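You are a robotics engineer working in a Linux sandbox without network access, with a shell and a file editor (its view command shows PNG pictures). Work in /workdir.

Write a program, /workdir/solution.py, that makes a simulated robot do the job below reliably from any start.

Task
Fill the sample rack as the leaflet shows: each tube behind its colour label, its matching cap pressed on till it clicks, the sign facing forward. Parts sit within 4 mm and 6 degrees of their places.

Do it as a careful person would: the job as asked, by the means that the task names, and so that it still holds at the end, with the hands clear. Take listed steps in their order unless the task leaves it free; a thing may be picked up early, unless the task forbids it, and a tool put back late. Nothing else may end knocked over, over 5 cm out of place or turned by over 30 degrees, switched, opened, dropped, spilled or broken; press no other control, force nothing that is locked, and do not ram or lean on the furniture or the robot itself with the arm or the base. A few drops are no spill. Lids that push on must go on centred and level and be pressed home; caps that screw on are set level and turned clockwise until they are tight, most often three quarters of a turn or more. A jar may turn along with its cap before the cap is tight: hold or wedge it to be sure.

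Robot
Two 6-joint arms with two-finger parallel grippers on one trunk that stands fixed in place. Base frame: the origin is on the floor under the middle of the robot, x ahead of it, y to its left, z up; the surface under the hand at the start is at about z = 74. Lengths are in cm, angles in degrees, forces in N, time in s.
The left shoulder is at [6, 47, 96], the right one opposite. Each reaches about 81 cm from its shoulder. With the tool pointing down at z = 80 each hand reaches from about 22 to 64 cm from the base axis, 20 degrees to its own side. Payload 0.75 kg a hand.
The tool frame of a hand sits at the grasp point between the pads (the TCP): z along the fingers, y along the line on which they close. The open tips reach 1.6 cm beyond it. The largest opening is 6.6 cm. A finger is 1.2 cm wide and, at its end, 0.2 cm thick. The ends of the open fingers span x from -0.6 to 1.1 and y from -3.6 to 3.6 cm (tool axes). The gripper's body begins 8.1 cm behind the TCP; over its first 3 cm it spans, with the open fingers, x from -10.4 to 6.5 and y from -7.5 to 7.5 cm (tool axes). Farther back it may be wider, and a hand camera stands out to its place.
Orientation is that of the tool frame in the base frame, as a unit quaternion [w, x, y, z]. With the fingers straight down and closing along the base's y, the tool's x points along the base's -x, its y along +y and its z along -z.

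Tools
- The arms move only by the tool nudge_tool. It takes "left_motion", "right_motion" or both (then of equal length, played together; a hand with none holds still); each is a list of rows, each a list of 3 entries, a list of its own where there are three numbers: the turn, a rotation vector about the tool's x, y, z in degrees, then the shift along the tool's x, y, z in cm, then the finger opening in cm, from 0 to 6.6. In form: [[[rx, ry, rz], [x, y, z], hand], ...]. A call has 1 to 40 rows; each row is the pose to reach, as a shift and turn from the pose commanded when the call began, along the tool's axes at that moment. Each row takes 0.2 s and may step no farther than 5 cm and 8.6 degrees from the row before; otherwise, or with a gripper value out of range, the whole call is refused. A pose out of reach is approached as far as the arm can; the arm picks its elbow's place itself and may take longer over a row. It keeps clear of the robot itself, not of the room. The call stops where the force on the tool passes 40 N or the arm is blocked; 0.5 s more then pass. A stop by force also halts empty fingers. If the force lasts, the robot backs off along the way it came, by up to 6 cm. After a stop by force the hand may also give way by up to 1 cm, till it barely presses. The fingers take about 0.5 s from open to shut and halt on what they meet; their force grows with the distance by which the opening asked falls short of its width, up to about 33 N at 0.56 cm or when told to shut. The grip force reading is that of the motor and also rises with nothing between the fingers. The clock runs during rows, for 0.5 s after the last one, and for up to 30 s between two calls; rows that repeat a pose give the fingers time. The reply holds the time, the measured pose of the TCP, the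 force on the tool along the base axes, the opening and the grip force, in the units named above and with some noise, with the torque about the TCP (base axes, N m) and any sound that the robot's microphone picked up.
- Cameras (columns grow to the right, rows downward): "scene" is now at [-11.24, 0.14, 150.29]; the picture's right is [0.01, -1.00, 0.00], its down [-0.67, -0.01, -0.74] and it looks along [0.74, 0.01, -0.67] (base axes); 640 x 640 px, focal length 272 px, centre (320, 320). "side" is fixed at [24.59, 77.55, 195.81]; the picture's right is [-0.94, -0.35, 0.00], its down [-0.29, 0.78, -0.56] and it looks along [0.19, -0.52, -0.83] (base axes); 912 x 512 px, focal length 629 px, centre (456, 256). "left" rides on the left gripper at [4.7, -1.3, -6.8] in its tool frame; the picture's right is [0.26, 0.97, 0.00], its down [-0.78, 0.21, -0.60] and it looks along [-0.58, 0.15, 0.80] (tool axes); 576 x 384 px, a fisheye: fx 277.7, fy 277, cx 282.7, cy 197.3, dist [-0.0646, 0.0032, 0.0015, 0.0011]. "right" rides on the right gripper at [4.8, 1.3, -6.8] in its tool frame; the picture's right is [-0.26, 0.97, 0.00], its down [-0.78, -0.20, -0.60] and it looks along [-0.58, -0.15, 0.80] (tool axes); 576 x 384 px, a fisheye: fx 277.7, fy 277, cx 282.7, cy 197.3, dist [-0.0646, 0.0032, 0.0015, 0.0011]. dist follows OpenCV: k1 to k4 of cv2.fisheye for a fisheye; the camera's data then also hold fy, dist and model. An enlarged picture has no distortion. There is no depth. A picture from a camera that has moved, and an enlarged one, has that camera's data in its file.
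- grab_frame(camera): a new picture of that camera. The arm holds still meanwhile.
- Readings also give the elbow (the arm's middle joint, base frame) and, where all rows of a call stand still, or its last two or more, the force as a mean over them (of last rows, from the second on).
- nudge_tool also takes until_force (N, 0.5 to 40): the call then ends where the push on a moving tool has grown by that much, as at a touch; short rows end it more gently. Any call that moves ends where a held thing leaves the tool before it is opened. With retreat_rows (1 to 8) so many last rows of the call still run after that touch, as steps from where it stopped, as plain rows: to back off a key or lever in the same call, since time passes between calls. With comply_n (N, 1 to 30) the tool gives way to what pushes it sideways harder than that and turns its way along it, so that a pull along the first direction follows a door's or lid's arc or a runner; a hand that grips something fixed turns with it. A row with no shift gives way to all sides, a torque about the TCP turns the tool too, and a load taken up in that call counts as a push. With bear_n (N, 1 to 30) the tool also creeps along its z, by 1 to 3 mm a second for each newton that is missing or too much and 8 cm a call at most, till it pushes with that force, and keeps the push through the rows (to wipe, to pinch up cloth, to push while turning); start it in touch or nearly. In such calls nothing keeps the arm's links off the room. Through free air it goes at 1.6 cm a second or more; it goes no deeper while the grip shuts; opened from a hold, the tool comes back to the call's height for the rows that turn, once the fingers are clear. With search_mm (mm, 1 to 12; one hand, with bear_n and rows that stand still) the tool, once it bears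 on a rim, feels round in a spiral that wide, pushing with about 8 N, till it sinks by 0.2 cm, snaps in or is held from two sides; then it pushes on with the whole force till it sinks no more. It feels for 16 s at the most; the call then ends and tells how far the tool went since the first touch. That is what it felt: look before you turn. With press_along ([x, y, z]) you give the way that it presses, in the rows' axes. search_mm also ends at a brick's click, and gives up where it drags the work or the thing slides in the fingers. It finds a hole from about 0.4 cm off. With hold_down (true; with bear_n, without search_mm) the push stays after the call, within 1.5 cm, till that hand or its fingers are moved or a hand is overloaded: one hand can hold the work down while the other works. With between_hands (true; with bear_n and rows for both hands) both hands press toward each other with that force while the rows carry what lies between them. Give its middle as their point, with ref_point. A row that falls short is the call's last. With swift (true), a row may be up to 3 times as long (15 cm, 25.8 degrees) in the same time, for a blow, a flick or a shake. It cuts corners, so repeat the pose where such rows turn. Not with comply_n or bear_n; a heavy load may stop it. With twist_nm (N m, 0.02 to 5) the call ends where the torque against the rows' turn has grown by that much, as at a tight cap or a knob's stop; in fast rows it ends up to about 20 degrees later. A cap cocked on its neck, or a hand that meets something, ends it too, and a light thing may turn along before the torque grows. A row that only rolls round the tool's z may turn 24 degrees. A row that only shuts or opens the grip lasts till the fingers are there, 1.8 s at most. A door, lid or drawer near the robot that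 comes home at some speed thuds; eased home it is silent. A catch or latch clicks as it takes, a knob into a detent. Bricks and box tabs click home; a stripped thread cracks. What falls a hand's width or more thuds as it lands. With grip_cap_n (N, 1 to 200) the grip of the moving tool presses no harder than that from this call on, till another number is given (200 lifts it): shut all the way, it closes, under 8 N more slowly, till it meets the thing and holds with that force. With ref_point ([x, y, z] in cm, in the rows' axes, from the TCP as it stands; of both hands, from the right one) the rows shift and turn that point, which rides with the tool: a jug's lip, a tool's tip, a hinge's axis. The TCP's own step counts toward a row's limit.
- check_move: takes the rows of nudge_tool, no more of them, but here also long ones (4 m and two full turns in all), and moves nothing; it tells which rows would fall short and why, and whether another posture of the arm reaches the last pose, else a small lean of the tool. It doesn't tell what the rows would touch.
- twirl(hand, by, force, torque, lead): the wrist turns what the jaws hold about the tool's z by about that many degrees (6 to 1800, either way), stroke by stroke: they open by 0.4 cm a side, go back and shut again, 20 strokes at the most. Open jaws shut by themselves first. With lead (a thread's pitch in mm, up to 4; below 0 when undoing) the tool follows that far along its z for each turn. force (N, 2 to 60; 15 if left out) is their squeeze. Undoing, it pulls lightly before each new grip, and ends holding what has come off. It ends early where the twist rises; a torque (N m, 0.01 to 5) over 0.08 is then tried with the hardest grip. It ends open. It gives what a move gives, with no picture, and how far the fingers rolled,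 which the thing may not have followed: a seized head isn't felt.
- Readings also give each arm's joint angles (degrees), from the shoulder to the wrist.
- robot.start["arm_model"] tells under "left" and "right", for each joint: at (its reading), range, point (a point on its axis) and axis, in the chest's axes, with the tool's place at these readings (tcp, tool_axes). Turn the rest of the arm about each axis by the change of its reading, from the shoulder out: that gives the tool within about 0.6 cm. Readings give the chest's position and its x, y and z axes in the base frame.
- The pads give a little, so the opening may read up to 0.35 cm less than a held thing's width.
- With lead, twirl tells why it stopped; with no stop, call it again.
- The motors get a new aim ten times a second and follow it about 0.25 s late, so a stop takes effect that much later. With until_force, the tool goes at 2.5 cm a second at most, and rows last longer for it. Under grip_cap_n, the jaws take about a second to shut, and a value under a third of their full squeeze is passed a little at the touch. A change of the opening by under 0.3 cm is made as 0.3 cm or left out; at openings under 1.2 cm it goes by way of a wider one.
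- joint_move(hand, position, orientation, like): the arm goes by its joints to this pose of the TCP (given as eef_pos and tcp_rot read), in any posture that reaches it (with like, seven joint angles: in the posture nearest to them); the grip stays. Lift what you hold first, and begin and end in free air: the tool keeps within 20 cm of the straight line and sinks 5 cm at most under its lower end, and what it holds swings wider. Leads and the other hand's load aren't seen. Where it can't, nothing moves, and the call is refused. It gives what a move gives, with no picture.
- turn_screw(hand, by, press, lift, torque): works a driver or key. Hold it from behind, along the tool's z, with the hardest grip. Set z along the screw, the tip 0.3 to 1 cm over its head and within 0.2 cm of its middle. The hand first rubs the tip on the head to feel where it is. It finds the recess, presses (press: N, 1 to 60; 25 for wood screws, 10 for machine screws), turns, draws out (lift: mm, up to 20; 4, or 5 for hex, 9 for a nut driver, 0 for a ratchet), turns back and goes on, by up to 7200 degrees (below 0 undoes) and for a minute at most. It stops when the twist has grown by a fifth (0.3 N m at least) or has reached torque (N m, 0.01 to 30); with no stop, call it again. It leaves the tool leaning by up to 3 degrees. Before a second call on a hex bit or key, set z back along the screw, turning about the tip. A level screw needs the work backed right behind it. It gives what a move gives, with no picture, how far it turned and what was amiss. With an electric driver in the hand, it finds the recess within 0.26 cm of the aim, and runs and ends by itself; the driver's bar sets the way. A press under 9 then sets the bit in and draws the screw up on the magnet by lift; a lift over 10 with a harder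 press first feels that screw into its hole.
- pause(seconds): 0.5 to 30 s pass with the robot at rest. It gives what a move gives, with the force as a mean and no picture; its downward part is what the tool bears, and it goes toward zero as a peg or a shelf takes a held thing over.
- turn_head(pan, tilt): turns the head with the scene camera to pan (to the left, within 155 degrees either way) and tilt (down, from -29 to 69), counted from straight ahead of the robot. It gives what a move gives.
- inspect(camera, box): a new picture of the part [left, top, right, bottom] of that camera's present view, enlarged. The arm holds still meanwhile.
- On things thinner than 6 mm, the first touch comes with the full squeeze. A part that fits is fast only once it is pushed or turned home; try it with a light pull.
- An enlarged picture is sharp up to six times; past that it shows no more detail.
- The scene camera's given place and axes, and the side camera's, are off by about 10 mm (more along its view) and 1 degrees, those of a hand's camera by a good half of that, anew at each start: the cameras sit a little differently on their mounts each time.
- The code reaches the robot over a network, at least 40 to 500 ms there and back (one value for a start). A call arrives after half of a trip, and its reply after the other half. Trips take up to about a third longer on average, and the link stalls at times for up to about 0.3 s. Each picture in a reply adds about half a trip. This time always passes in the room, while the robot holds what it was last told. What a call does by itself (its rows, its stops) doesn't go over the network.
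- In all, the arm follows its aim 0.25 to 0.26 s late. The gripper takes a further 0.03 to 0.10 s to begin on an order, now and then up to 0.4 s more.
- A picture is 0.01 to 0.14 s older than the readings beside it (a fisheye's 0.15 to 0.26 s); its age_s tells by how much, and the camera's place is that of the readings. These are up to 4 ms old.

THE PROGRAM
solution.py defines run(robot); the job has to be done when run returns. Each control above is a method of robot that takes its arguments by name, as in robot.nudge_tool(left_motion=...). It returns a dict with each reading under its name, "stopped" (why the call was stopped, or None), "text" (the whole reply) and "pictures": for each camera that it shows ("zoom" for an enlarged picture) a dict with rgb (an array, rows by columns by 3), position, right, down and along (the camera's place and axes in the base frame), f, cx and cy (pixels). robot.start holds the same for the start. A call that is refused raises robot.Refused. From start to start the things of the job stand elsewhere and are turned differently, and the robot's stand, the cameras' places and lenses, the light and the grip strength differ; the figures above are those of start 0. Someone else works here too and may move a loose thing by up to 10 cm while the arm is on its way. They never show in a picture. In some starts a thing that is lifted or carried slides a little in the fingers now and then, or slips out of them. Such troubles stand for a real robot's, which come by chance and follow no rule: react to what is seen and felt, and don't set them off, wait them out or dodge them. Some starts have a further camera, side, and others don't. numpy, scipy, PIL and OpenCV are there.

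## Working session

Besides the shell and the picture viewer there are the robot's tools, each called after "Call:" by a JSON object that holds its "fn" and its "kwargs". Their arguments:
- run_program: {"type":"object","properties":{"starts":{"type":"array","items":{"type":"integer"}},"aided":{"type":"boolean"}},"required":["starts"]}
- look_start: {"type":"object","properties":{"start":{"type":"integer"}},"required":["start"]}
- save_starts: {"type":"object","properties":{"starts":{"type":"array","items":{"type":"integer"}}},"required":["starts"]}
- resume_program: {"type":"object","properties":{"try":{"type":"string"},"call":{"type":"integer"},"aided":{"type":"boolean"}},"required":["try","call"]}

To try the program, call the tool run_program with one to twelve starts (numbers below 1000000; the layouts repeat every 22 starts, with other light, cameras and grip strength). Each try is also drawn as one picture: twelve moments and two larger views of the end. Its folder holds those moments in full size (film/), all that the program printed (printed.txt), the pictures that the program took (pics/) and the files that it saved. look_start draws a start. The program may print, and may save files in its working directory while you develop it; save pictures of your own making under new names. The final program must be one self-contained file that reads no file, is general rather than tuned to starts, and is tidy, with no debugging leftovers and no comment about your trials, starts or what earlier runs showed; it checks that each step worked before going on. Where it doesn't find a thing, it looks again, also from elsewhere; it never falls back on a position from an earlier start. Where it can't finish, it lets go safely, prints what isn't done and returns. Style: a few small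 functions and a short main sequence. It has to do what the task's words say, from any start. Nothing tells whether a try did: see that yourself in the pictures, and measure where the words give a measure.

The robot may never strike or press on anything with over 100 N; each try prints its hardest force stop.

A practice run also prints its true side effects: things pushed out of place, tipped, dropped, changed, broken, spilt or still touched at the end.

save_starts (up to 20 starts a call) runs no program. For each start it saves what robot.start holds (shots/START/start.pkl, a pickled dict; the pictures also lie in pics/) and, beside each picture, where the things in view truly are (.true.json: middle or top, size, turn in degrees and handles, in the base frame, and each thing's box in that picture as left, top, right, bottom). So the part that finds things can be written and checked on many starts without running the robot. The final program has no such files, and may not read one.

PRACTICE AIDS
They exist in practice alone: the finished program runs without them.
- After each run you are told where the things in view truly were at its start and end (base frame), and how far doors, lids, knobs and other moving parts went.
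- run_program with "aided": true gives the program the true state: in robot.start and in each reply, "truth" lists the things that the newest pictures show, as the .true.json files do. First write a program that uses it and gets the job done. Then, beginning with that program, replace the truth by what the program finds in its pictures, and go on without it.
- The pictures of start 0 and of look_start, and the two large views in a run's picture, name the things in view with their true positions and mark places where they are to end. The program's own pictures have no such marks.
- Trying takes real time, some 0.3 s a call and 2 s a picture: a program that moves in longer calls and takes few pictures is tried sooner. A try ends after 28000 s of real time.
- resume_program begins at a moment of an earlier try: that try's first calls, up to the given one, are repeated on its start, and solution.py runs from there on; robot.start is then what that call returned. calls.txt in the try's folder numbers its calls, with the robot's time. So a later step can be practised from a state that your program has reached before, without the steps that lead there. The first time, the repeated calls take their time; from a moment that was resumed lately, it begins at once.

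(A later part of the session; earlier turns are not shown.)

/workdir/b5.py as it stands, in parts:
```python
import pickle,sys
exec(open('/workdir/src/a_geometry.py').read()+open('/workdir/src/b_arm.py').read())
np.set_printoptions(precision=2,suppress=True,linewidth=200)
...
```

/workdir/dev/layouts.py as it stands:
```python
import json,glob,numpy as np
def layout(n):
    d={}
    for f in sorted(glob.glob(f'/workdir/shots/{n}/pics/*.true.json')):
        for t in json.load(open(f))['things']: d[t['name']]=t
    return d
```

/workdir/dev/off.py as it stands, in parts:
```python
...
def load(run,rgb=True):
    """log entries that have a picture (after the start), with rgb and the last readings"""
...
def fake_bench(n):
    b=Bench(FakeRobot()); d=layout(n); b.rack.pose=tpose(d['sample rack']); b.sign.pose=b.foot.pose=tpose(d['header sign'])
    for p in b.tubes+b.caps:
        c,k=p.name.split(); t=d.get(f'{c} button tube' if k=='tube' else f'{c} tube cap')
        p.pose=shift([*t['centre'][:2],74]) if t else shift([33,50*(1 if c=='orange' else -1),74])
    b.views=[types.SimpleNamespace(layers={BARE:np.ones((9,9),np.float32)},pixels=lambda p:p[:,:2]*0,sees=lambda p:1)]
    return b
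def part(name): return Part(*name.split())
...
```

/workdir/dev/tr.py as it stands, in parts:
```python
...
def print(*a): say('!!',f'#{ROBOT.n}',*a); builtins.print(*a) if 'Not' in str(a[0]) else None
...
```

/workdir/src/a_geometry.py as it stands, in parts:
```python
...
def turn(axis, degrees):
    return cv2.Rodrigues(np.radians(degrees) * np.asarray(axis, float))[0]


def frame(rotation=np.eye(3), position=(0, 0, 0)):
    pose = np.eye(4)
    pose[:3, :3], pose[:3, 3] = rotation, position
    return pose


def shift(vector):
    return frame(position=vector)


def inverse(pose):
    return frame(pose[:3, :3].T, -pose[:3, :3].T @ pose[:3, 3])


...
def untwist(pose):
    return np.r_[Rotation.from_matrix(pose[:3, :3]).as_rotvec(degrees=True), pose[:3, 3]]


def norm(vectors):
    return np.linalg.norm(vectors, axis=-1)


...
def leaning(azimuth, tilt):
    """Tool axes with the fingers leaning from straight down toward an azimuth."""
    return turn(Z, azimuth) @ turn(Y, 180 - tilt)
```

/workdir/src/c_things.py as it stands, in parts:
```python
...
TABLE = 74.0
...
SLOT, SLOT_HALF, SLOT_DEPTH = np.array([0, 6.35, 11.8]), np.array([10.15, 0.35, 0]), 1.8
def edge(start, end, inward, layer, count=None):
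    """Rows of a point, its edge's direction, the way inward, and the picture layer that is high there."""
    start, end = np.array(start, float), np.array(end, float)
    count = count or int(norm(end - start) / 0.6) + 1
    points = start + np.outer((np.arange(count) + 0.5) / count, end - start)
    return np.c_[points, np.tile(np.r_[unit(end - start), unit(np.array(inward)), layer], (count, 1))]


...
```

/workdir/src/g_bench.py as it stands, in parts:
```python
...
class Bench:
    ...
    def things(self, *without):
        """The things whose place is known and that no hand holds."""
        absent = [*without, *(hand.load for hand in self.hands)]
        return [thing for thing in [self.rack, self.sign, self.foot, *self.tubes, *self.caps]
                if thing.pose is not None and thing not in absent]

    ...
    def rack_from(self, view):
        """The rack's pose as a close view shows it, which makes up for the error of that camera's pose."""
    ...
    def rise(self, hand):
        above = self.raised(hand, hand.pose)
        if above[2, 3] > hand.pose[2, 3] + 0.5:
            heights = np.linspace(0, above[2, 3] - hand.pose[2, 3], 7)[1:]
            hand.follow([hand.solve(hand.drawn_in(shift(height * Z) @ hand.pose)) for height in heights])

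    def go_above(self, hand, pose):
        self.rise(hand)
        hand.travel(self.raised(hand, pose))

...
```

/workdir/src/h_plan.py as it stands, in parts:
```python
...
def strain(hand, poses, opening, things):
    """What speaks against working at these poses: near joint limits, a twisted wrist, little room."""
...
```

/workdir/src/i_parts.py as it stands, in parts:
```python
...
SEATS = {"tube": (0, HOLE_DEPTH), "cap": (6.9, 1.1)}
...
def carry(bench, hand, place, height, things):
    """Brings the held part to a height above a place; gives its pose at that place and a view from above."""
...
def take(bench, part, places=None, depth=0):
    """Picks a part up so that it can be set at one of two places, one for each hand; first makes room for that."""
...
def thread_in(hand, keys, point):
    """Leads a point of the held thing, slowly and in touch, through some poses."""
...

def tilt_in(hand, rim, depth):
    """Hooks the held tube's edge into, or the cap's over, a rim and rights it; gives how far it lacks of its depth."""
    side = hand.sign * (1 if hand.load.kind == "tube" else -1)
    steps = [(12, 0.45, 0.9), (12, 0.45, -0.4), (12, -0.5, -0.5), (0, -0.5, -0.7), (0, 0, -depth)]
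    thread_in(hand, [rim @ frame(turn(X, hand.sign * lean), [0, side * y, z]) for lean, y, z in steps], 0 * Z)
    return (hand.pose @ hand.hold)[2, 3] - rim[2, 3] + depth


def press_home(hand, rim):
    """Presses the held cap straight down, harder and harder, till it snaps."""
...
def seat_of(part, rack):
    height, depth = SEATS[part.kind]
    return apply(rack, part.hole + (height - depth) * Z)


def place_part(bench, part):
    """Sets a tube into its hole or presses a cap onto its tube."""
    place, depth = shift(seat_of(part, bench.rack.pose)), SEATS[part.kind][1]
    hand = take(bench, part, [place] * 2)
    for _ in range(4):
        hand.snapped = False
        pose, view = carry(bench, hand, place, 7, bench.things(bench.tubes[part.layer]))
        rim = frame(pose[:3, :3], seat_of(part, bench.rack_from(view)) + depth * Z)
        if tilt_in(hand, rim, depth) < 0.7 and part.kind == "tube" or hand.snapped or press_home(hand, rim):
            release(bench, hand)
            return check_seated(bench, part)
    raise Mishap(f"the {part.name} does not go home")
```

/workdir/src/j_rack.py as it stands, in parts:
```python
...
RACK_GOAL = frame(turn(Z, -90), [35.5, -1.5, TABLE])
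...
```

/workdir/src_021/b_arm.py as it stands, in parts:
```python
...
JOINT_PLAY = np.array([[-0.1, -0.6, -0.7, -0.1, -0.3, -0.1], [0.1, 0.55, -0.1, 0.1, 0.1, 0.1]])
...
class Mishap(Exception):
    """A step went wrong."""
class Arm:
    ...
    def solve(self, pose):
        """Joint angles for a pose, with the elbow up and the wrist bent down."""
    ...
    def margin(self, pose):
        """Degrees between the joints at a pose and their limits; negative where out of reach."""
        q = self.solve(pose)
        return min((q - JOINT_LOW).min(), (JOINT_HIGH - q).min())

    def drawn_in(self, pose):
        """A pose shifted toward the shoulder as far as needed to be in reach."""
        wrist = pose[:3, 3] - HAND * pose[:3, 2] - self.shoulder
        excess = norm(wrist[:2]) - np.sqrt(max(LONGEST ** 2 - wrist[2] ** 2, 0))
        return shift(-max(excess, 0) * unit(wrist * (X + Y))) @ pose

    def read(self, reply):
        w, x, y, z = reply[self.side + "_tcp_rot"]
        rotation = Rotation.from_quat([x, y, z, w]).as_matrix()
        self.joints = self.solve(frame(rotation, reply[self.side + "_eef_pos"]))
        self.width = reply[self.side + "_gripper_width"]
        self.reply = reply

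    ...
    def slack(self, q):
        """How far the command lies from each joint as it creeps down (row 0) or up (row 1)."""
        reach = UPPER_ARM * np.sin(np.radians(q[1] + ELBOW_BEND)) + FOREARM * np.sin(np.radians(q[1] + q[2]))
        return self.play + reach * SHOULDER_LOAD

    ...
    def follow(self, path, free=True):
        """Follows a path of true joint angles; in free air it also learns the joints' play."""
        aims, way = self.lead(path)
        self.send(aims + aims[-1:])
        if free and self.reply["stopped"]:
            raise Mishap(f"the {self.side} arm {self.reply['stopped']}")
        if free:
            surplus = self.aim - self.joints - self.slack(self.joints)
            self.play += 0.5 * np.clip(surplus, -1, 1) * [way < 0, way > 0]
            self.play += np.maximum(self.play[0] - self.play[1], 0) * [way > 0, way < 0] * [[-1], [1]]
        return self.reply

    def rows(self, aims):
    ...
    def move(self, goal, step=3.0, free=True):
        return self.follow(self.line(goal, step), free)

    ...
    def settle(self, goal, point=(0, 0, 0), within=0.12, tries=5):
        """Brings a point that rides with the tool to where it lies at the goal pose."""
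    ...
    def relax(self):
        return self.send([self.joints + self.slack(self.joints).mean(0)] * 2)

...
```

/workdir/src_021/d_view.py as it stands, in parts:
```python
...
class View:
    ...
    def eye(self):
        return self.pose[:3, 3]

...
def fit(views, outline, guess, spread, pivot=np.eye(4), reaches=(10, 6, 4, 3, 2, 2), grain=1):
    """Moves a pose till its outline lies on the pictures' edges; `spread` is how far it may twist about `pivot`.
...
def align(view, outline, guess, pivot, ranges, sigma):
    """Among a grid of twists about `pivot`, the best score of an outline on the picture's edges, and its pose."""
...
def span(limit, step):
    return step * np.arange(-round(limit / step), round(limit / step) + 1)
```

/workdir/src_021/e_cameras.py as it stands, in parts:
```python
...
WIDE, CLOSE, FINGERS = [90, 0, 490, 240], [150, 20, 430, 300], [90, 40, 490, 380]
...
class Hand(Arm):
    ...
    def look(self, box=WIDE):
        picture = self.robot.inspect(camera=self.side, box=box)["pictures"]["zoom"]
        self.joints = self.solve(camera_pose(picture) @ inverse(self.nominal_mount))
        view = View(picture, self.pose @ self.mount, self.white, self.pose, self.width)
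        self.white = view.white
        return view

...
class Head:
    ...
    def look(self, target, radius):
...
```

```bash
cd /workdir && cat > dev/sub.py <<'E'
def sub(f,*pairs):
    f='/workdir/'+f; s=open(f).read()
    for a,b in zip(pairs[::2],pairs[1::2]):
        assert s.count(a)==1,(f,a,s.count(a))
        s=s.replace(a,b)
    open(f,'w').write(s)
E
python - <<'E'
exec(open('dev/sub.py').read())
sub('src/b_arm.py','''        if free:
            surplus = self.aim - self.joints - self.slack(self.joints)
            self.play += 0.5 * np.clip(surplus, -1, 1) * [way < 0, way > 0]
''','''        surplus = self.aim - self.joints - self.slack(self.joints)
        if free and abs(surplus).max() < 2:
            self.play += 0.5 * np.clip(surplus, -1, 1) * [way < 0, way > 0]
            self.play = np.clip(self.play, JOINT_PLAY - 0.7, JOINT_PLAY + 0.7)
''')
sub('src/i_parts.py','''def tilt_in(hand, rim, depth):
    """Hooks the held tube's edge into, or the cap's over, a rim and rights it; gives how far it lacks of its depth."""
    side = hand.sign * (1 if hand.load.kind == "tube" else -1)
    steps = [(12, 0.45, 0.9), (12, 0.45, -0.4), (12, -0.5, -0.5), (0, -0.5, -0.7), (0, 0, -depth)]
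    thread_in(hand, [rim @ frame(turn(X, hand.sign * lean), [0, side * y, z]) for lean, y, z in steps], 0 * Z)
    return (hand.pose @ hand.hold)[2, 3] - rim[2, 3] + depth
''','''def tilt_in(hand, rim, things):
    """Hooks the held tube's edge into, or the cap's over, a rim and rights it; gives what it lacks of its depth."""
    def keys(lean):
        side = np.sign(lean) * (1 if hand.load.kind == "tube" else -1)
        return [rim @ frame(turn(X, share * lean), [0, side * y, z]) for share, y, z in steps]

    def cost(lean):
        poses = [key @ inverse(hand.hold) for key in keys(lean)[:3]]
        return min(strain(hand, poses, hand.width, things), 50) - abs(lean) - 0.01 * hand.margin(poses[0])

    depth = SEATS[hand.load.kind][1]
    steps = [(1, 0.45, 0.9), (1, 0.45, -0.4), (1, -0.5, -0.5), (0, -0.5, -0.7), (0, 0, -depth)]
    thread_in(hand, keys(min((12, -12, 7, -7), key=cost)), 0 * Z)
    return (hand.pose @ hand.hold)[2, 3] - rim[2, 3] + depth
''','''    hand = take(bench, part, [place] * 2)
    for _ in range(4):
        hand.snapped = False
        pose, view = carry(bench, hand, place, 7, bench.things(bench.tubes[part.layer]))
        rim = frame(pose[:3, :3], seat_of(part, bench.rack_from(view)) + depth * Z)
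        if tilt_in(hand, rim, depth) < 0.7 and part.kind == "tube" or hand.snapped or press_home(hand, rim):
''','''    hand = take(bench, part, [place] * 2)
    things, hand.snapped = bench.things(bench.tubes[part.layer]), False
    for aside in (0, 0, -0.2, 0.2):
        pose, view = carry(bench, hand, place, 7, things)
        rim = frame(pose[:3, :3], seat_of(part, bench.rack_from(view))) @ shift([aside, 0, depth])
        lack = tilt_in(hand, rim, things)
        if hand.snapped or lack < 0.65 and (part.kind == "tube" or press_home(hand, rim)):
''')
E
cat > src/k_sign.py <<'E'


# ---------------------------------------------------------------- the sign

FOOT_EDGE, SIGN_BACK, SIGN_THICKNESS = np.array([0, -2, -0.5]), np.array([0, 0.25, 9.5]), 0.5


def sign_grip(hand, x, lean):
    """The tool's pose in the sign's frame, with the fingers over its top edge and leaning along it."""
    return frame(leaning(90 - 90 * hand.sign, lean), [hand.sign * x, 0, 9.5]) @ shift([-0.2, 0, 1.3])


def straddle(sign, grip, tip, slant, opening):
    """The tool's pose, slanted, with the far pad on the top edge of the sign as it tips forward with its foot."""
    top = FOOT_EDGE + turn(X, tip) @ (SIGN_BACK - FOOT_EDGE)
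    return sign @ frame(turn(X, slant), top) @ shift([0, -opening / 2, -9.5]) @ grip


def tipping_poses(sign, grip, tip, slant):
    """From above the sign, round its top edge, tipping it into the grip, and out of its foot."""
    cosine, sine = np.cos(np.radians(slant)), np.sin(np.radians(slant))
    gap = (6.6 * cosine - 2.9 * sine - SIGN_THICKNESS) / (1 + cosine)
    poses = [straddle(sign, grip, 0, slant, 6.6 - 2 * gap)]
    poses += [straddle(sign, grip, share * tip, slant + share * (tip - slant), opening)
              for share, opening in ((1 / 3, 4.8), (2 / 3, 3.2), (1, 1.8), (1, SIGN_THICKNESS))]
    return [poses[0] @ shift(-6 * Z), *poses, shift(sign[:3, :3] @ turn(X, tip) @ (3.5 * Z)) @ poses[-1]]


def plan_tipping(bench):
    """The hand, its grip, and the least tip and slant that bring the sign's top edge within reach."""
    options = itertools.product(bench.hands, (0, -3, 3), range(-30, 31, 10), range(0, 51, 5), range(20, 59, 6))
    for hand, x, lean, tip, slant in sorted(options, key=lambda o: 3 * abs(o[1]) + 0.1 * abs(o[2] - 20) + o[3] + 0.3 * o[4]):
        grip = sign_grip(hand, x, lean)
        if all(hand.margin(pose) > 8 for pose in tipping_poses(bench.sign.pose, grip, tip, slant)):
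            trace('tipping', hand.side, x, lean, tip, slant)
            return hand, grip, tip, slant
    raise Mishap("the sign is out of reach")


def take_sign(bench):
    sign, (hand, grip, tip, slant) = bench.sign, plan_tipping(bench)
    above = hand.drawn_in(tipping_poses(sign.pose, grip, tip, slant)[0])
    hand.opening = 6.6
    bench.go_above(hand, above)
    hand.move(above)
    view = hand.look(FINGERS)
    guess = align(view, sign_outline, sign.pose, np.eye(4), [0, 0, span(4, 2), span(1.5, 0.3), span(1.5, 0.3), 0], 3)[1]
    pose, support, _ = fit([view], sign_outline, guess, [0.3, 0.5, 3, 1, 1, 0.3])
    trace('sign', pose, support)
    if support < 0.45:
        raise Mishap("the sign is not where it was")
    for pose, opening in zip(tipping_poses(pose, grip, tip, slant), (6.6, 6.6, 4.8, 3.2, 1.8, 0, 0)):
        hand.opening = opening
        hand.move(hand.drawn_in(pose), 0.7, free=opening > 5)
        trace('tip', hand, pose)
    if hand.width < 0.2:
        raise Mishap("the fingers missed the sign")
    hand.load, hand.hold = sign, inverse(grip)
    bench.rise(hand)


def sign_in_view(view, guess):
    """The sign's pose as the head sees it, given the plane in which it stands."""
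    if view is not None:
        pinch = shift(8 * Z)
        guess = align(view, sign_outline, guess, pinch, [0, span(16, 2), 0, span(2.4, 0.3), 0, span(2.1, 0.3)], 3)[1]
    pose, support, _ = fit([view], sign_outline, guess, [0, 5, 0, 1, 0, 1], pinch)
    trace('sign', pose, support)
    if support < 0.4:
        raise Mishap("the sign is not to be seen")
    return pose


def bring_sign(bench, hand, place):
    """Carries the sign to 4 cm above a place, and gives the head's view of it."""
    pose = hand.drawn_in(shift(4 * Z) @ place @ inverse(hand.hold))
    bench.go_above(hand, pose)
    hand.move(pose)
    if not 0.2 < hand.width < 0.8:
        raise Mishap("the sign is not in the fingers")
    return bench.head.look(place[:3, 3] + 3 * Z, 22)


def stand_sign(bench, hand):
    """Stands the sign on the table, loose between the fingers."""
    place = frame(turn(Z, -90), [42, 34 * hand.sign, TABLE])
    view = bring_sign(bench, hand, place)
    hand.hold = inverse(hand.pose) @ sign_in_view(view, hand.pose @ hand.hold)
    hand.move(shift(0.8 * Z) @ place @ inverse(hand.hold), 1)
    hand.move(shift(-0.2 * Z) @ place @ inverse(hand.hold), 0.25, free=False)
    trace('stood', hand, place)
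    hand.relax()
    pose = frame(place[:3, :3], [*(hand.pose @ hand.hold)[:2, 3], TABLE])
    hand.grip(1.5)
    return pose


def regrip_sign(bench, hand, grip):
    pose = stand_sign(bench, hand)
    hand.move(pose @ grip, 1)
    hand.settle(pose @ grip, within=0.25)
    hand.grip(0)
    hand.hold = inverse(grip)
    trace('regrip', hand, pose)


def slot_in(hand, seat):
    """Hooks a lower corner of the sign into the slot, slides it to the slot's end, and lowers the rest after it."""
    steps = [(14, 5, 9.2, 0.25, 0.9), (14, 5, 9.2, 0.25, -0.5), (14, 5, 9.2, -0.7, -0.6), (0, 4, 9.2, -0.35, -0.8),
             (0, 4, 10.4, -0.25, -0.9), (0, 4, 10.3, -0.25, -1.6), (0, 0, 10, -0.25, -SLOT_DEPTH - 0.1)]
    end = -hand.sign
    keys = [seat @ frame(turn(X, slant) @ turn(Y, end * dip), [end * x, y, z + SLOT_DEPTH]) for slant, dip, x, y, z in steps]
    thread_in(hand, keys, np.array([10 * end, -0.25, 0]))


def head_on_rack(bench, view, rack):
    """The head's view, with its camera's pose corrected so that the rack stands at the given pose."""
    view.pose = rack @ inverse(bench.rack_from(view)) @ view.pose
    return view


def sign_seated(bench, rack):
    seat = rack @ shift(SLOT - SLOT_DEPTH * Z)
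    view = head_on_rack(bench, bench.head.look(seat[:3, 3] + 3 * Z, 22), rack)
    miss = untwist(inverse(seat) @ sign_in_view(view, seat))
    trace('miss', miss)
    return abs(miss[1]) < 1.2 and norm(miss[3:]) < 0.45


def place_sign(bench):
    if not any(hand.load for hand in bench.hands):
        take_sign(bench)
    hand = next(hand for hand in bench.hands if hand.load)
    regrip_sign(bench, hand, sign_grip(hand, -2, 25))
    for _ in range(3):
        view = bring_sign(bench, hand, bench.rack.pose @ shift(SLOT))
        rack = bench.rack_from(hand.look())
        hand.hold = inverse(hand.pose) @ sign_in_view(head_on_rack(bench, view, rack), hand.pose @ hand.hold)
        trace('signhold', hand)
        slot_in(hand, rack @ shift(SLOT - SLOT_DEPTH * Z))
        if sign_seated(bench, rack):
            hand.relax()
            hand.grip(3)
            if sign_seated(bench, rack):
                hand.load, bench.sign.pose, bench.sign.done = None, bench.rack.pose @ shift(SLOT - SLOT_DEPTH * Z), True
                return bench.rise(hand)
            hand.grip(0)
    raise Mishap("the sign does not go into its slot")
E
python - <<'E'
exec(open('/workdir/dev/sub.py').read())
sub('src/k_sign.py','''    if view is not None:
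        pinch = shift(8 * Z)
        guess = align(''','''    pinch = shift(8 * Z)
    guess = align(''')
E
cat > q7.py <<'E'
exec(open('dev/off.py').read())
trace=print
for n in range(22):
    b=fake_bench(n); t=time.time()
    try:
        h,g,tip,sl=plan_tipping(b)
        place=frame(turn(Z,-90),[42,34,74]); print('   ',n,f'{time.time()-t:.1f}s',[round(h.margin(shift(z*Z)@place@G)) for G in (g,sign_grip(h,-2,25)) for z in (0,4,12)],[round(h.solve(p)[2]) for p in tipping_poses(b.sign.pose,g,tip,sl)])
    except Mishap as e: print(n,e)
g=sign_grip(h,-2,25)
for dx,dy in ((0,0),(2,0),(0,-2),(2,-2)):
    S=shift([dx,dy,0])@RACK_GOAL@shift(SLOT); print([round(h.margin(shift(z*Z)@S@g)) for z in (-1.8,4,6,8,10)],h.solve(S@g))
E
python q7.py
```

```text
tipping left 0 20 5 20
    0 0.0s [40, 46, 56, 42, 48, 55] [69, 61, 62, 54, 44, 40, 39]
tipping left 0 20 10 20
    1 0.0s [40, 46, 56, 42, 48, 55] [65, 57, 61, 56, 51, 47, 48]
tipping left 0 20 0 20
    2 0.0s [40, 46, 56, 42, 48, 55] [91, 85, 83, 75, 66, 64, 62]
tipping left -3 30 20 38
    3 0.3s [44, 49, 53, 42, 48, 55] [71, 53, 55, 51, 46, 42, 47]
tipping left 0 -10 20 32
    4 0.2s [46, 51, 46, 42, 48, 55] [62, 48, 53, 50, 46, 42, 47]
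tipping left 0 30 0 20
    5 0.0s [42, 48, 55, 42, 48, 55] [71, 59, 58, 53, 47, 46, 43]
tipping left 0 20 25 38
    6 0.3s [40, 46, 56, 42, 48, 55] [63, 47, 53, 52, 50, 46, 53]
7 the sign is out of reach
tipping left 0 20 15 20
    8 0.1s [40, 46, 56, 42, 48, 55] [52, 41, 52, 50, 49, 45, 48]
9 the sign is out of reach
tipping left 0 20 25 44
    10 0.3s [40, 46, 56, 42, 48, 55] [71, 53, 55, 52, 47, 43, 50]
tipping left 0 20 0 20
    11 0.0s [40, 46, 56, 42, 48, 55] [83, 77, 76, 65, 53, 49, 47]
tipping left 3 -20 30 50
    12 0.5s [41, 45, 38, 42, 48, 55] [74, 54, 57, 56, 53, 50, 58]
tipping left 0 30 5 20
    13 0.0s [42, 48, 55, 42, 48, 55] [69, 62, 64, 55, 45, 40, 40]
tipping left 0 20 0 20
    14 0.0s [40, 46, 56, 42, 48, 55] [85, 78, 77, 69, 59, 57, 54]
tipping left 0 20 15 20
    15 0.1s [40, 46, 56, 42, 48, 55] [57, 49, 59, 57, 56, 52, 55]
16 the sign is out of reach
17 the sign is out of reach
tipping left 0 0 25 38
    18 0.3s [43, 50, 51, 42, 48, 55] [63, 47, 53, 51, 48, 45, 51]
tipping left 0 -10 25 38
    19 0.3s [46, 51, 46, 42, 48, 55] [65, 48, 53, 51, 49, 46, 52]
tipping left 0 20 0 20
    20 0.0s [40, 46, 56, 42, 48, 55] [86, 79, 78, 69, 59, 57, 54]
tipping left 0 10 0 20
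    21 0.0s [40, 47, 54, 42, 48, 55] [76, 74, 72, 60, 46, 42, 38]
[30, 32, 29, 24, 18] [ 47.26  37.61  59.66  18.45  65.   -47.98]
[27, 26, 21, 14, 4] [ 45.7   41.23  53.17  18.53  68.22 -48.58]
[26, 25, 20, 13, 2] [ 48.69  41.54  52.61  17.57  67.53 -45.44]
[23, 16, 8, -9, -9] [ 47.14  45.66  45.05  17.67  71.28 -45.9 ]
```

```bash
cd /workdir && cat runs/*/out.txt 2>/dev/null | grep -E "^[0-9]+ [0-9]+ (0|180) 12" ; cat > q7.py <<'E'
exec(open('dev/off.py').read())
for n in (7,9,16,17,12):
    b=fake_bench(n); h=b.hands[0]; res=[]
    for x,lean,tip,sl in itertools.product((0,-3,3),range(-30,31,10),range(20,56,5),range(38,63,4)):
        P=tipping_poses(b.sign.pose,sign_grip(h,x,lean),tip,sl); m=[h.margin(p) for p in P]; res.append((min(m),x,lean,tip,sl,int(np.argmin(m)),h.solve(P[np.argmin(m)]).round()))
    for s in (50,54,58,62): print(n,*max([r for r in res if r[4]==s and r[1]==0],key=lambda r:r[0]-.1*r[3]))
E
python q7.py
```

```text
0 0 0 12 0
21 22 0 12 6
30 42 0 12 6
7 1.8053756849911338 0 -10 30 50 1 [ 17.  67.  40. -17.  24. -77.]
7 2.8362531444710726 0 -10 30 54 5 [ 17.  66.  31. -10.  53. -87.]
7 2.2594455347847298 0 -10 30 58 0 [ 18.  50.  73. -98.   7.   6.]
7 1.4731737976357655 0 -10 30 62 1 [ 17.  65.  51. -80.   6. -12.]
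9 -1.4728943784019606 0 -20 30 50 1 [ 20.  70.  34. -17.  24. -86.]
9 0.06563729054056466 0 -20 30 54 5 [ 20.  68.  27. -14.  52. -96.]
9 0.6744430948436104 0 -20 35 58 1 [ 20.  68.  44. -31.  10. -68.]
9 -0.17458009416431164 0 -20 30 62 1 [ 20.  68.  46. -67.   5. -32.]
16 -2.4221751147495922 0 10 35 50 1 [ 22.  71.  31.   6.  28. -90.]
16 -0.23020438009298516 0 10 35 54 1 [ 22.  69.  38.   8.  19. -92.]
16 -0.6455024327337497 0 0 35 58 1 [ 26.  69.  40. -38.  17. -46.]
16 -0.48929672602534424 0 0 35 62 1 [ 26.  69.  43. -60.  13. -24.]
17 -0.4981397781658927 0 10 30 50 5 [ 24.  69.  24.   5.  56. -83.]
17 1.4566116767565944 0 10 35 54 1 [ 24.  67.  41.   1.  17. -84.]
17 0.38451950062530216 0 0 35 58 1 [ 27.  68.  42. -46.  18. -38.]
17 1.0766600973061173 0 20 35 62 1 [  21.   67.   47.   81.   12. -166.]
12 6.599827194063522 0 -20 30 50 1 [ 26.  62.  50. -33.  18. -67.]
12 5.114988194526806 0 -20 30 54 0 [ 27.  48.  75. -84.  10. -14.]
12 4.726319223834565 0 -30 30 58 1 [ 29.  64.  54. -85.  21. -11.]
12 4.202998462977831 0 -30 30 62 1 [  29.   64.   56. -101.   21.    6.]
```

```bash
cd /workdir && python - <<'E'
import pickle
s=pickle.load(open('shots/0/start.pkl','rb'))
m=s['arm_model']['left']
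for k,v in m.items(): print(k,v)
E
grep -lE "^[0-9]+ [0-9]+ (0|180) 12" runs/*/out.txt; for f in $(grep -lE "^(21|30) [0-9]+ (0|180) 12" runs/*/out.txt); do cut -c1-170 $f | head -24; done
```

```text
at [51.66, 15.14, 0.0, 76.22, 0.04, 89.18, 51.49]
range [[-175.0, 175.0], [-104.0, 70.0], [0.0, 0.0], [2.0, 178.0], [-175.0, 175.0], [-105.0, 126.0], [-175.0, 175.0]]
point [[6.0, 47.0, -4.8], [6.0, 47.0, 0.0], [6.0, 47.0, 0.0], [14.43, 36.35, 27.4], [26.83, 20.67, 26.93], [33.03, 12.82, 26.69], [32.97, 12.9, 16.22]]
axis [[0.0, 0.0, -1.0], [0.7843, 0.6204, 0.0], [0.0, 0.0, 0.0], [0.7843, 0.6204, 0.0], [-0.6202, 0.7841, 0.0237], [0.7843, 0.6204, -0.0007], [0.0064, -0.0069, 1.0]]
slides [False, False, False, False, False, False, False]
tcp [32.91, 12.96, 6.72]
tool_axes [[-1.0, 0.0021, 0.0056], [0.0021, 1.0, 0.0069], [-0.0056, 0.0069, -1.0]]
runs/017_start11/out.txt
runs/017_start19/out.txt
runs/017_start7/out.txt
21 22 0 12 6
#8 15.2 at l [69.5  25.79 81.66]  u [ 0.24  0.33 -2.38 -0.08  0.79  0.47] f [-22.9   6.2   1.3] w 6.6  
     ([74.3, 30.1, 79.2], 0, [74.5, 84.0], -118.0)
[  14.79   66.38   27.18   13.23   65.31 -104.35]
#11 17.0 tip l [68.68 26.02 81.89]  u [-0.21 -2.87 -0.65  0.42  0.17 -0.34] f [28.6 -7.6 -4.1] w 4.8  
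     ([74.0, 30.3, 79.2], 6, [74.5, 84.0], -118.0)
[  13.92   64.39   30.65   16.39   65.74 -106.41]
#12 18.3 tip l [68.32 26.01 82.23]  u [-0.29 -3.11 -0.46  0.46  0.28 -0.31] f [ 8.9 -3.  -3.6] w 3.2  
     ([73.5, 30.5, 79.2], 7, [74.5, 84.0], -123.0)
[  13.19   63.64   31.75   19.38   66.34 -108.54]
#13 19.7 tip l [67.87 26.33 82.73]  u [-0.18 -3.08 -0.14  0.47  0.04 -0.3 ] f [28.6 -5.9 -3.4] w 1.81  
     ([73.0, 30.7, 79.2], 6, [74.5, 84.0], -129.0)
[  12.17   62.37   33.6    22.41   67.06 -110.76]
#17 22.2 shut l [68.3  26.05 82.98]  u [ 0.21  0.59 -2.45 -0.09  0.55  0.69] f [-23.3   4.6   0.7] w 0.38  
     ([72.9, 31.0, 79.9], 21, [75.2, 84.6], -118.0)
#20 24.0 lift l [67.68 26.28 84.12]  u [-0.19 -2.65 -1.59  0.05  0.58  0.03] f [29.6 -6.4 -2.4] w 0.38  
     ([72.3, 31.2, 81.0], 21, [76.4, 85.7], -118.0)
#21 25.6 lift l [67.19 26.61 85.53]  u [-0.23 -2.99 -0.74 -0.05  0.34  0.12] f [27.4 -5.9 -2.8] w 0.38  
     ([71.7, 31.5, 82.4], 21, [77.7, 87.1], -118.0)
#22 27.3 lift l [66.63 26.99 87.44]  u [-0.2  -3.31  0.08  0.08 -0.21 -0.32] f [28.3 -5.9 -2. ] w 0.38  
     ([71.2, 31.9, 84.3], 21, [79.6, 89.1], -118.0)
#26 31.5 near l [ 42.29  44.88 100.31]  u [-0.47 -1.97 -0.08 -0.06  0.5  -0.23] f [12.5 -0.3  0.9] w 0.38  
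     ([42.3, 51.1, 96.8], 1, [91.9, 101.6], -90.0)
30 42 0 12 6
#8 15.7 at l [74.99 21.97 83.35]  u [ 0.32  0.96  0.1  -0.5   0.04  0.9 ] f [-17.4   7.5  11.9] w 6.61  
     ([77.7, 27.5, 79.2], 0, [74.5, 84.0], -111.0)
[  19.29   67.01   32.42    7.21   37.27 -100.25]
#11 18.3 tip l [73.03 22.6  82.23]  u [-0.13 -2.2  -0.96  0.39  0.72 -0.39] f [11.1 -4.2 -1.5] w 4.82  
     ([77.1, 27.8, 79.3], 9, [74.6, 84.1], -111.0)
[  18.64   64.52   37.22   10.14   41.03 -102.19]
#12 20.1 tip l [71.5  23.01 81.58]  u [-0.06 -2.77 -1.23 -0.07  0.59 -0.05] f [ 8.1 -2.1 -5.9] w 3.22  
     ([75.7, 28.3, 79.6], 24, [75.2, 84.1], -112.0)
[  17.72   64.28   37.18   13.59   47.19 -104.62]
#13 21.7 tip l [70.35 23.43 81.71]  u [-0.08 -3.16 -0.73  0.32  0.11  0.05] f [ 4.3 -0.4 -6.4] w 1.82  
     ([74.3, 28.9, 79.5], 39, [75.7, 83.4], -112.0)
[  16.93   64.3    35.72   15.41   53.35 -105.88]
#17 24.5 shut l [71.   23.31 82.17]  u [-0.05 -0.62  0.07 -0.   -0.42 -0.08] f [-23.4   7.    2.2] w 0.39  
     ([74.2, 29.2, 79.6], 29, [75.3, 83.9], -110.0)
#20 26.5 lift l [70.27 23.5  83.11]  u [-0.07 -2.97 -0.96  0.09  0.19 -0.09] f [30.1 -8.6 -4.3] w 0.39  
     ([73.4, 29.3, 80.6], 29, [76.3, 84.9], -110.0)
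#21 28.1 lift l [69.64 23.86 84.47]  u [-0.07 -3.07 -0.59  0.07 -0.05  0.01] f [28.  -8.5 -4.1] w 0.39  
     ([72.8, 29.7, 81.9], 29, [77.6, 86.2], -110.0)
#22 30.0 lift l [68.81 24.14 86.14]  u [-0.03 -3.43  0.06  0.17 -0.26 -0.17] f [27.1 -7.5 -3.4] w 0.39  
     ([72.0, 30.0, 83.6], 29, [79.3, 87.9], -110.0)
#26 34.6 near l [ 42.47  44.99 100.  ]  u [-0.14 -2.47  0.15 -0.12  0.46  0.39] f [12.6 -0.6 -0.7] w 0.39  
     ([42.4, 51.9, 97.3], 1, [92.5, 102.2], -90.0)
```

```bash
cd /workdir && python - <<'E'
exec(open('/workdir/dev/sub.py').read())
s=open('src/k_sign.py').read()
a=s.index('def straddle'); b=s.index('def take_sign')
s=s[:a]+'''def tipping_poses(sign, grip, tip, slant):
    """The tool's way round the sign's top edge, tipping it forward with its foot into the grip, and out of the foot."""
    def straddle(share, opening):
        """The far pad lies on the top edge."""
        top = FOOT_EDGE + turn(X, share * tip) @ (SIGN_BACK - FOOT_EDGE)
        axes = turn(X, slant + share * (tip - slant))
        return sign @ frame(axes, top) @ shift([0, -opening / 2, -9.5]) @ grip @ shift((share - 1) * 1.2 * Z)

    cosine, sine = np.cos(np.radians(slant)), np.sin(np.radians(slant))
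    gap = (6.6 * cosine - 1.7 * sine - SIGN_THICKNESS) / (1 + cosine)
    poses = [straddle(*step) for step in ((0, 6.6 - 2 * gap), (1 / 3, 4.8), (2 / 3, 3.2), (1, 1.8), (1, SIGN_THICKNESS))]
    return [poses[0] @ shift(-5 * Z), *poses, shift(sign[:3, :3] @ turn(X, tip) @ (2.5 * Z)) @ poses[-1]]


def plan_tipping(bench):
    """The hand, its grip, and the small tip and slant that bring the sign's top edge well within reach."""
    def cost(option):
        hand, x, lean, tip, slant = option
        margin = min(map(hand.margin, tipping_poses(bench.sign.pose, sign_grip(hand, x, lean), tip, slant)))
        return 2 * abs(x) + 0.05 * abs(lean - 20) + 0.4 * tip + 0.1 * slant + 0.3 * max(12 - margin, 0) ** 2

    best = min(itertools.product(bench.hands, (0, -3, 3), range(-30, 31, 10), range(0, 46, 5), range(20, 57, 6)), key=cost)
    if cost(best) > 75:
        raise Mishap("the sign is out of reach")
    trace('tipping', best[0].side, *best[1:])
    return best[0], sign_grip(*best[:3]), *best[3:]


'''+s[b:]
open('src/k_sign.py','w').write(s)
E
cat > q7.py <<'E'
exec(open('dev/off.py').read())
def trace(*a): print(*a[2:],end=' ')
for n in range(22):
    b=fake_bench(n); t=time.time()
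    try:
        h,g,tip,sl=plan_tipping(b)
        print('   ',n,f'{time.time()-t:.1f}s',[round(h.margin(p)) for p in tipping_poses(b.sign.pose,g,tip,sl)],[round(h.solve(p)[4]) for p in tipping_poses(b.sign.pose,g,tip,sl)[:2]])
    except Mishap as e: print(n,e)
E
python q7.py
```

```text
0 30 5 20     0 1.8s [31, 22, 23, 19, 15, 14, 16] [38, 36]
0 20 10 20     1 1.8s [26, 18, 20, 18, 15, 13, 16] [49, 48]
0 20 0 20     2 1.7s [30, 27, 32, 28, 23, 22, 24] [35, 32]
0 30 25 38     3 1.7s [17, 8, 11, 10, 9, 8, 13] [22, 27]
0 -20 20 32     4 1.7s [24, 14, 17, 16, 14, 12, 16] [35, 37]
0 30 0 20     5 1.7s [28, 19, 18, 16, 12, 11, 13] [34, 34]
0 10 25 38     6 1.8s [23, 13, 15, 15, 14, 12, 17] [33, 35]
0 0 35 50     7 1.8s [13, 5, 9, 11, 11, 10, 16] [18, 24]
0 20 15 26     8 1.8s [25, 15, 18, 16, 13, 11, 15] [45, 45]
3 -10 35 50     9 1.8s [11, 5, 9, 11, 11, 10, 16] [16, 22]
0 10 25 38     10 1.8s [21, 10, 13, 13, 11, 10, 15] [33, 36]
0 20 0 20     11 1.7s [36, 29, 28, 23, 16, 14, 16] [44, 41]
0 -20 30 50     12 1.8s [9, 9, 12, 12, 11, 10, 15] [14, 18]
0 20 10 20     13 1.7s [28, 20, 22, 20, 17, 15, 18] [51, 48]
0 20 0 20     14 1.7s [32, 29, 29, 25, 19, 18, 20] [37, 34]
0 20 15 20     15 1.7s [22, 15, 19, 18, 17, 15, 19] [57, 55]
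-3 0 35 56     16 1.8s [6, 5, 8, 10, 9, 8, 14] [11, 16]
0 20 35 56     17 1.8s [7, 4, 8, 10, 10, 9, 14] [14, 17]
0 0 25 38     18 1.7s [22, 12, 14, 14, 13, 11, 16] [36, 38]
0 -10 25 38     19 1.7s [23, 12, 15, 14, 13, 11, 16] [31, 34]
0 20 0 20     20 1.7s [32, 29, 29, 25, 19, 18, 20] [37, 34]
0 10 0 20     21 1.7s [34, 27, 26, 21, 13, 11, 12] [56, 52]
```

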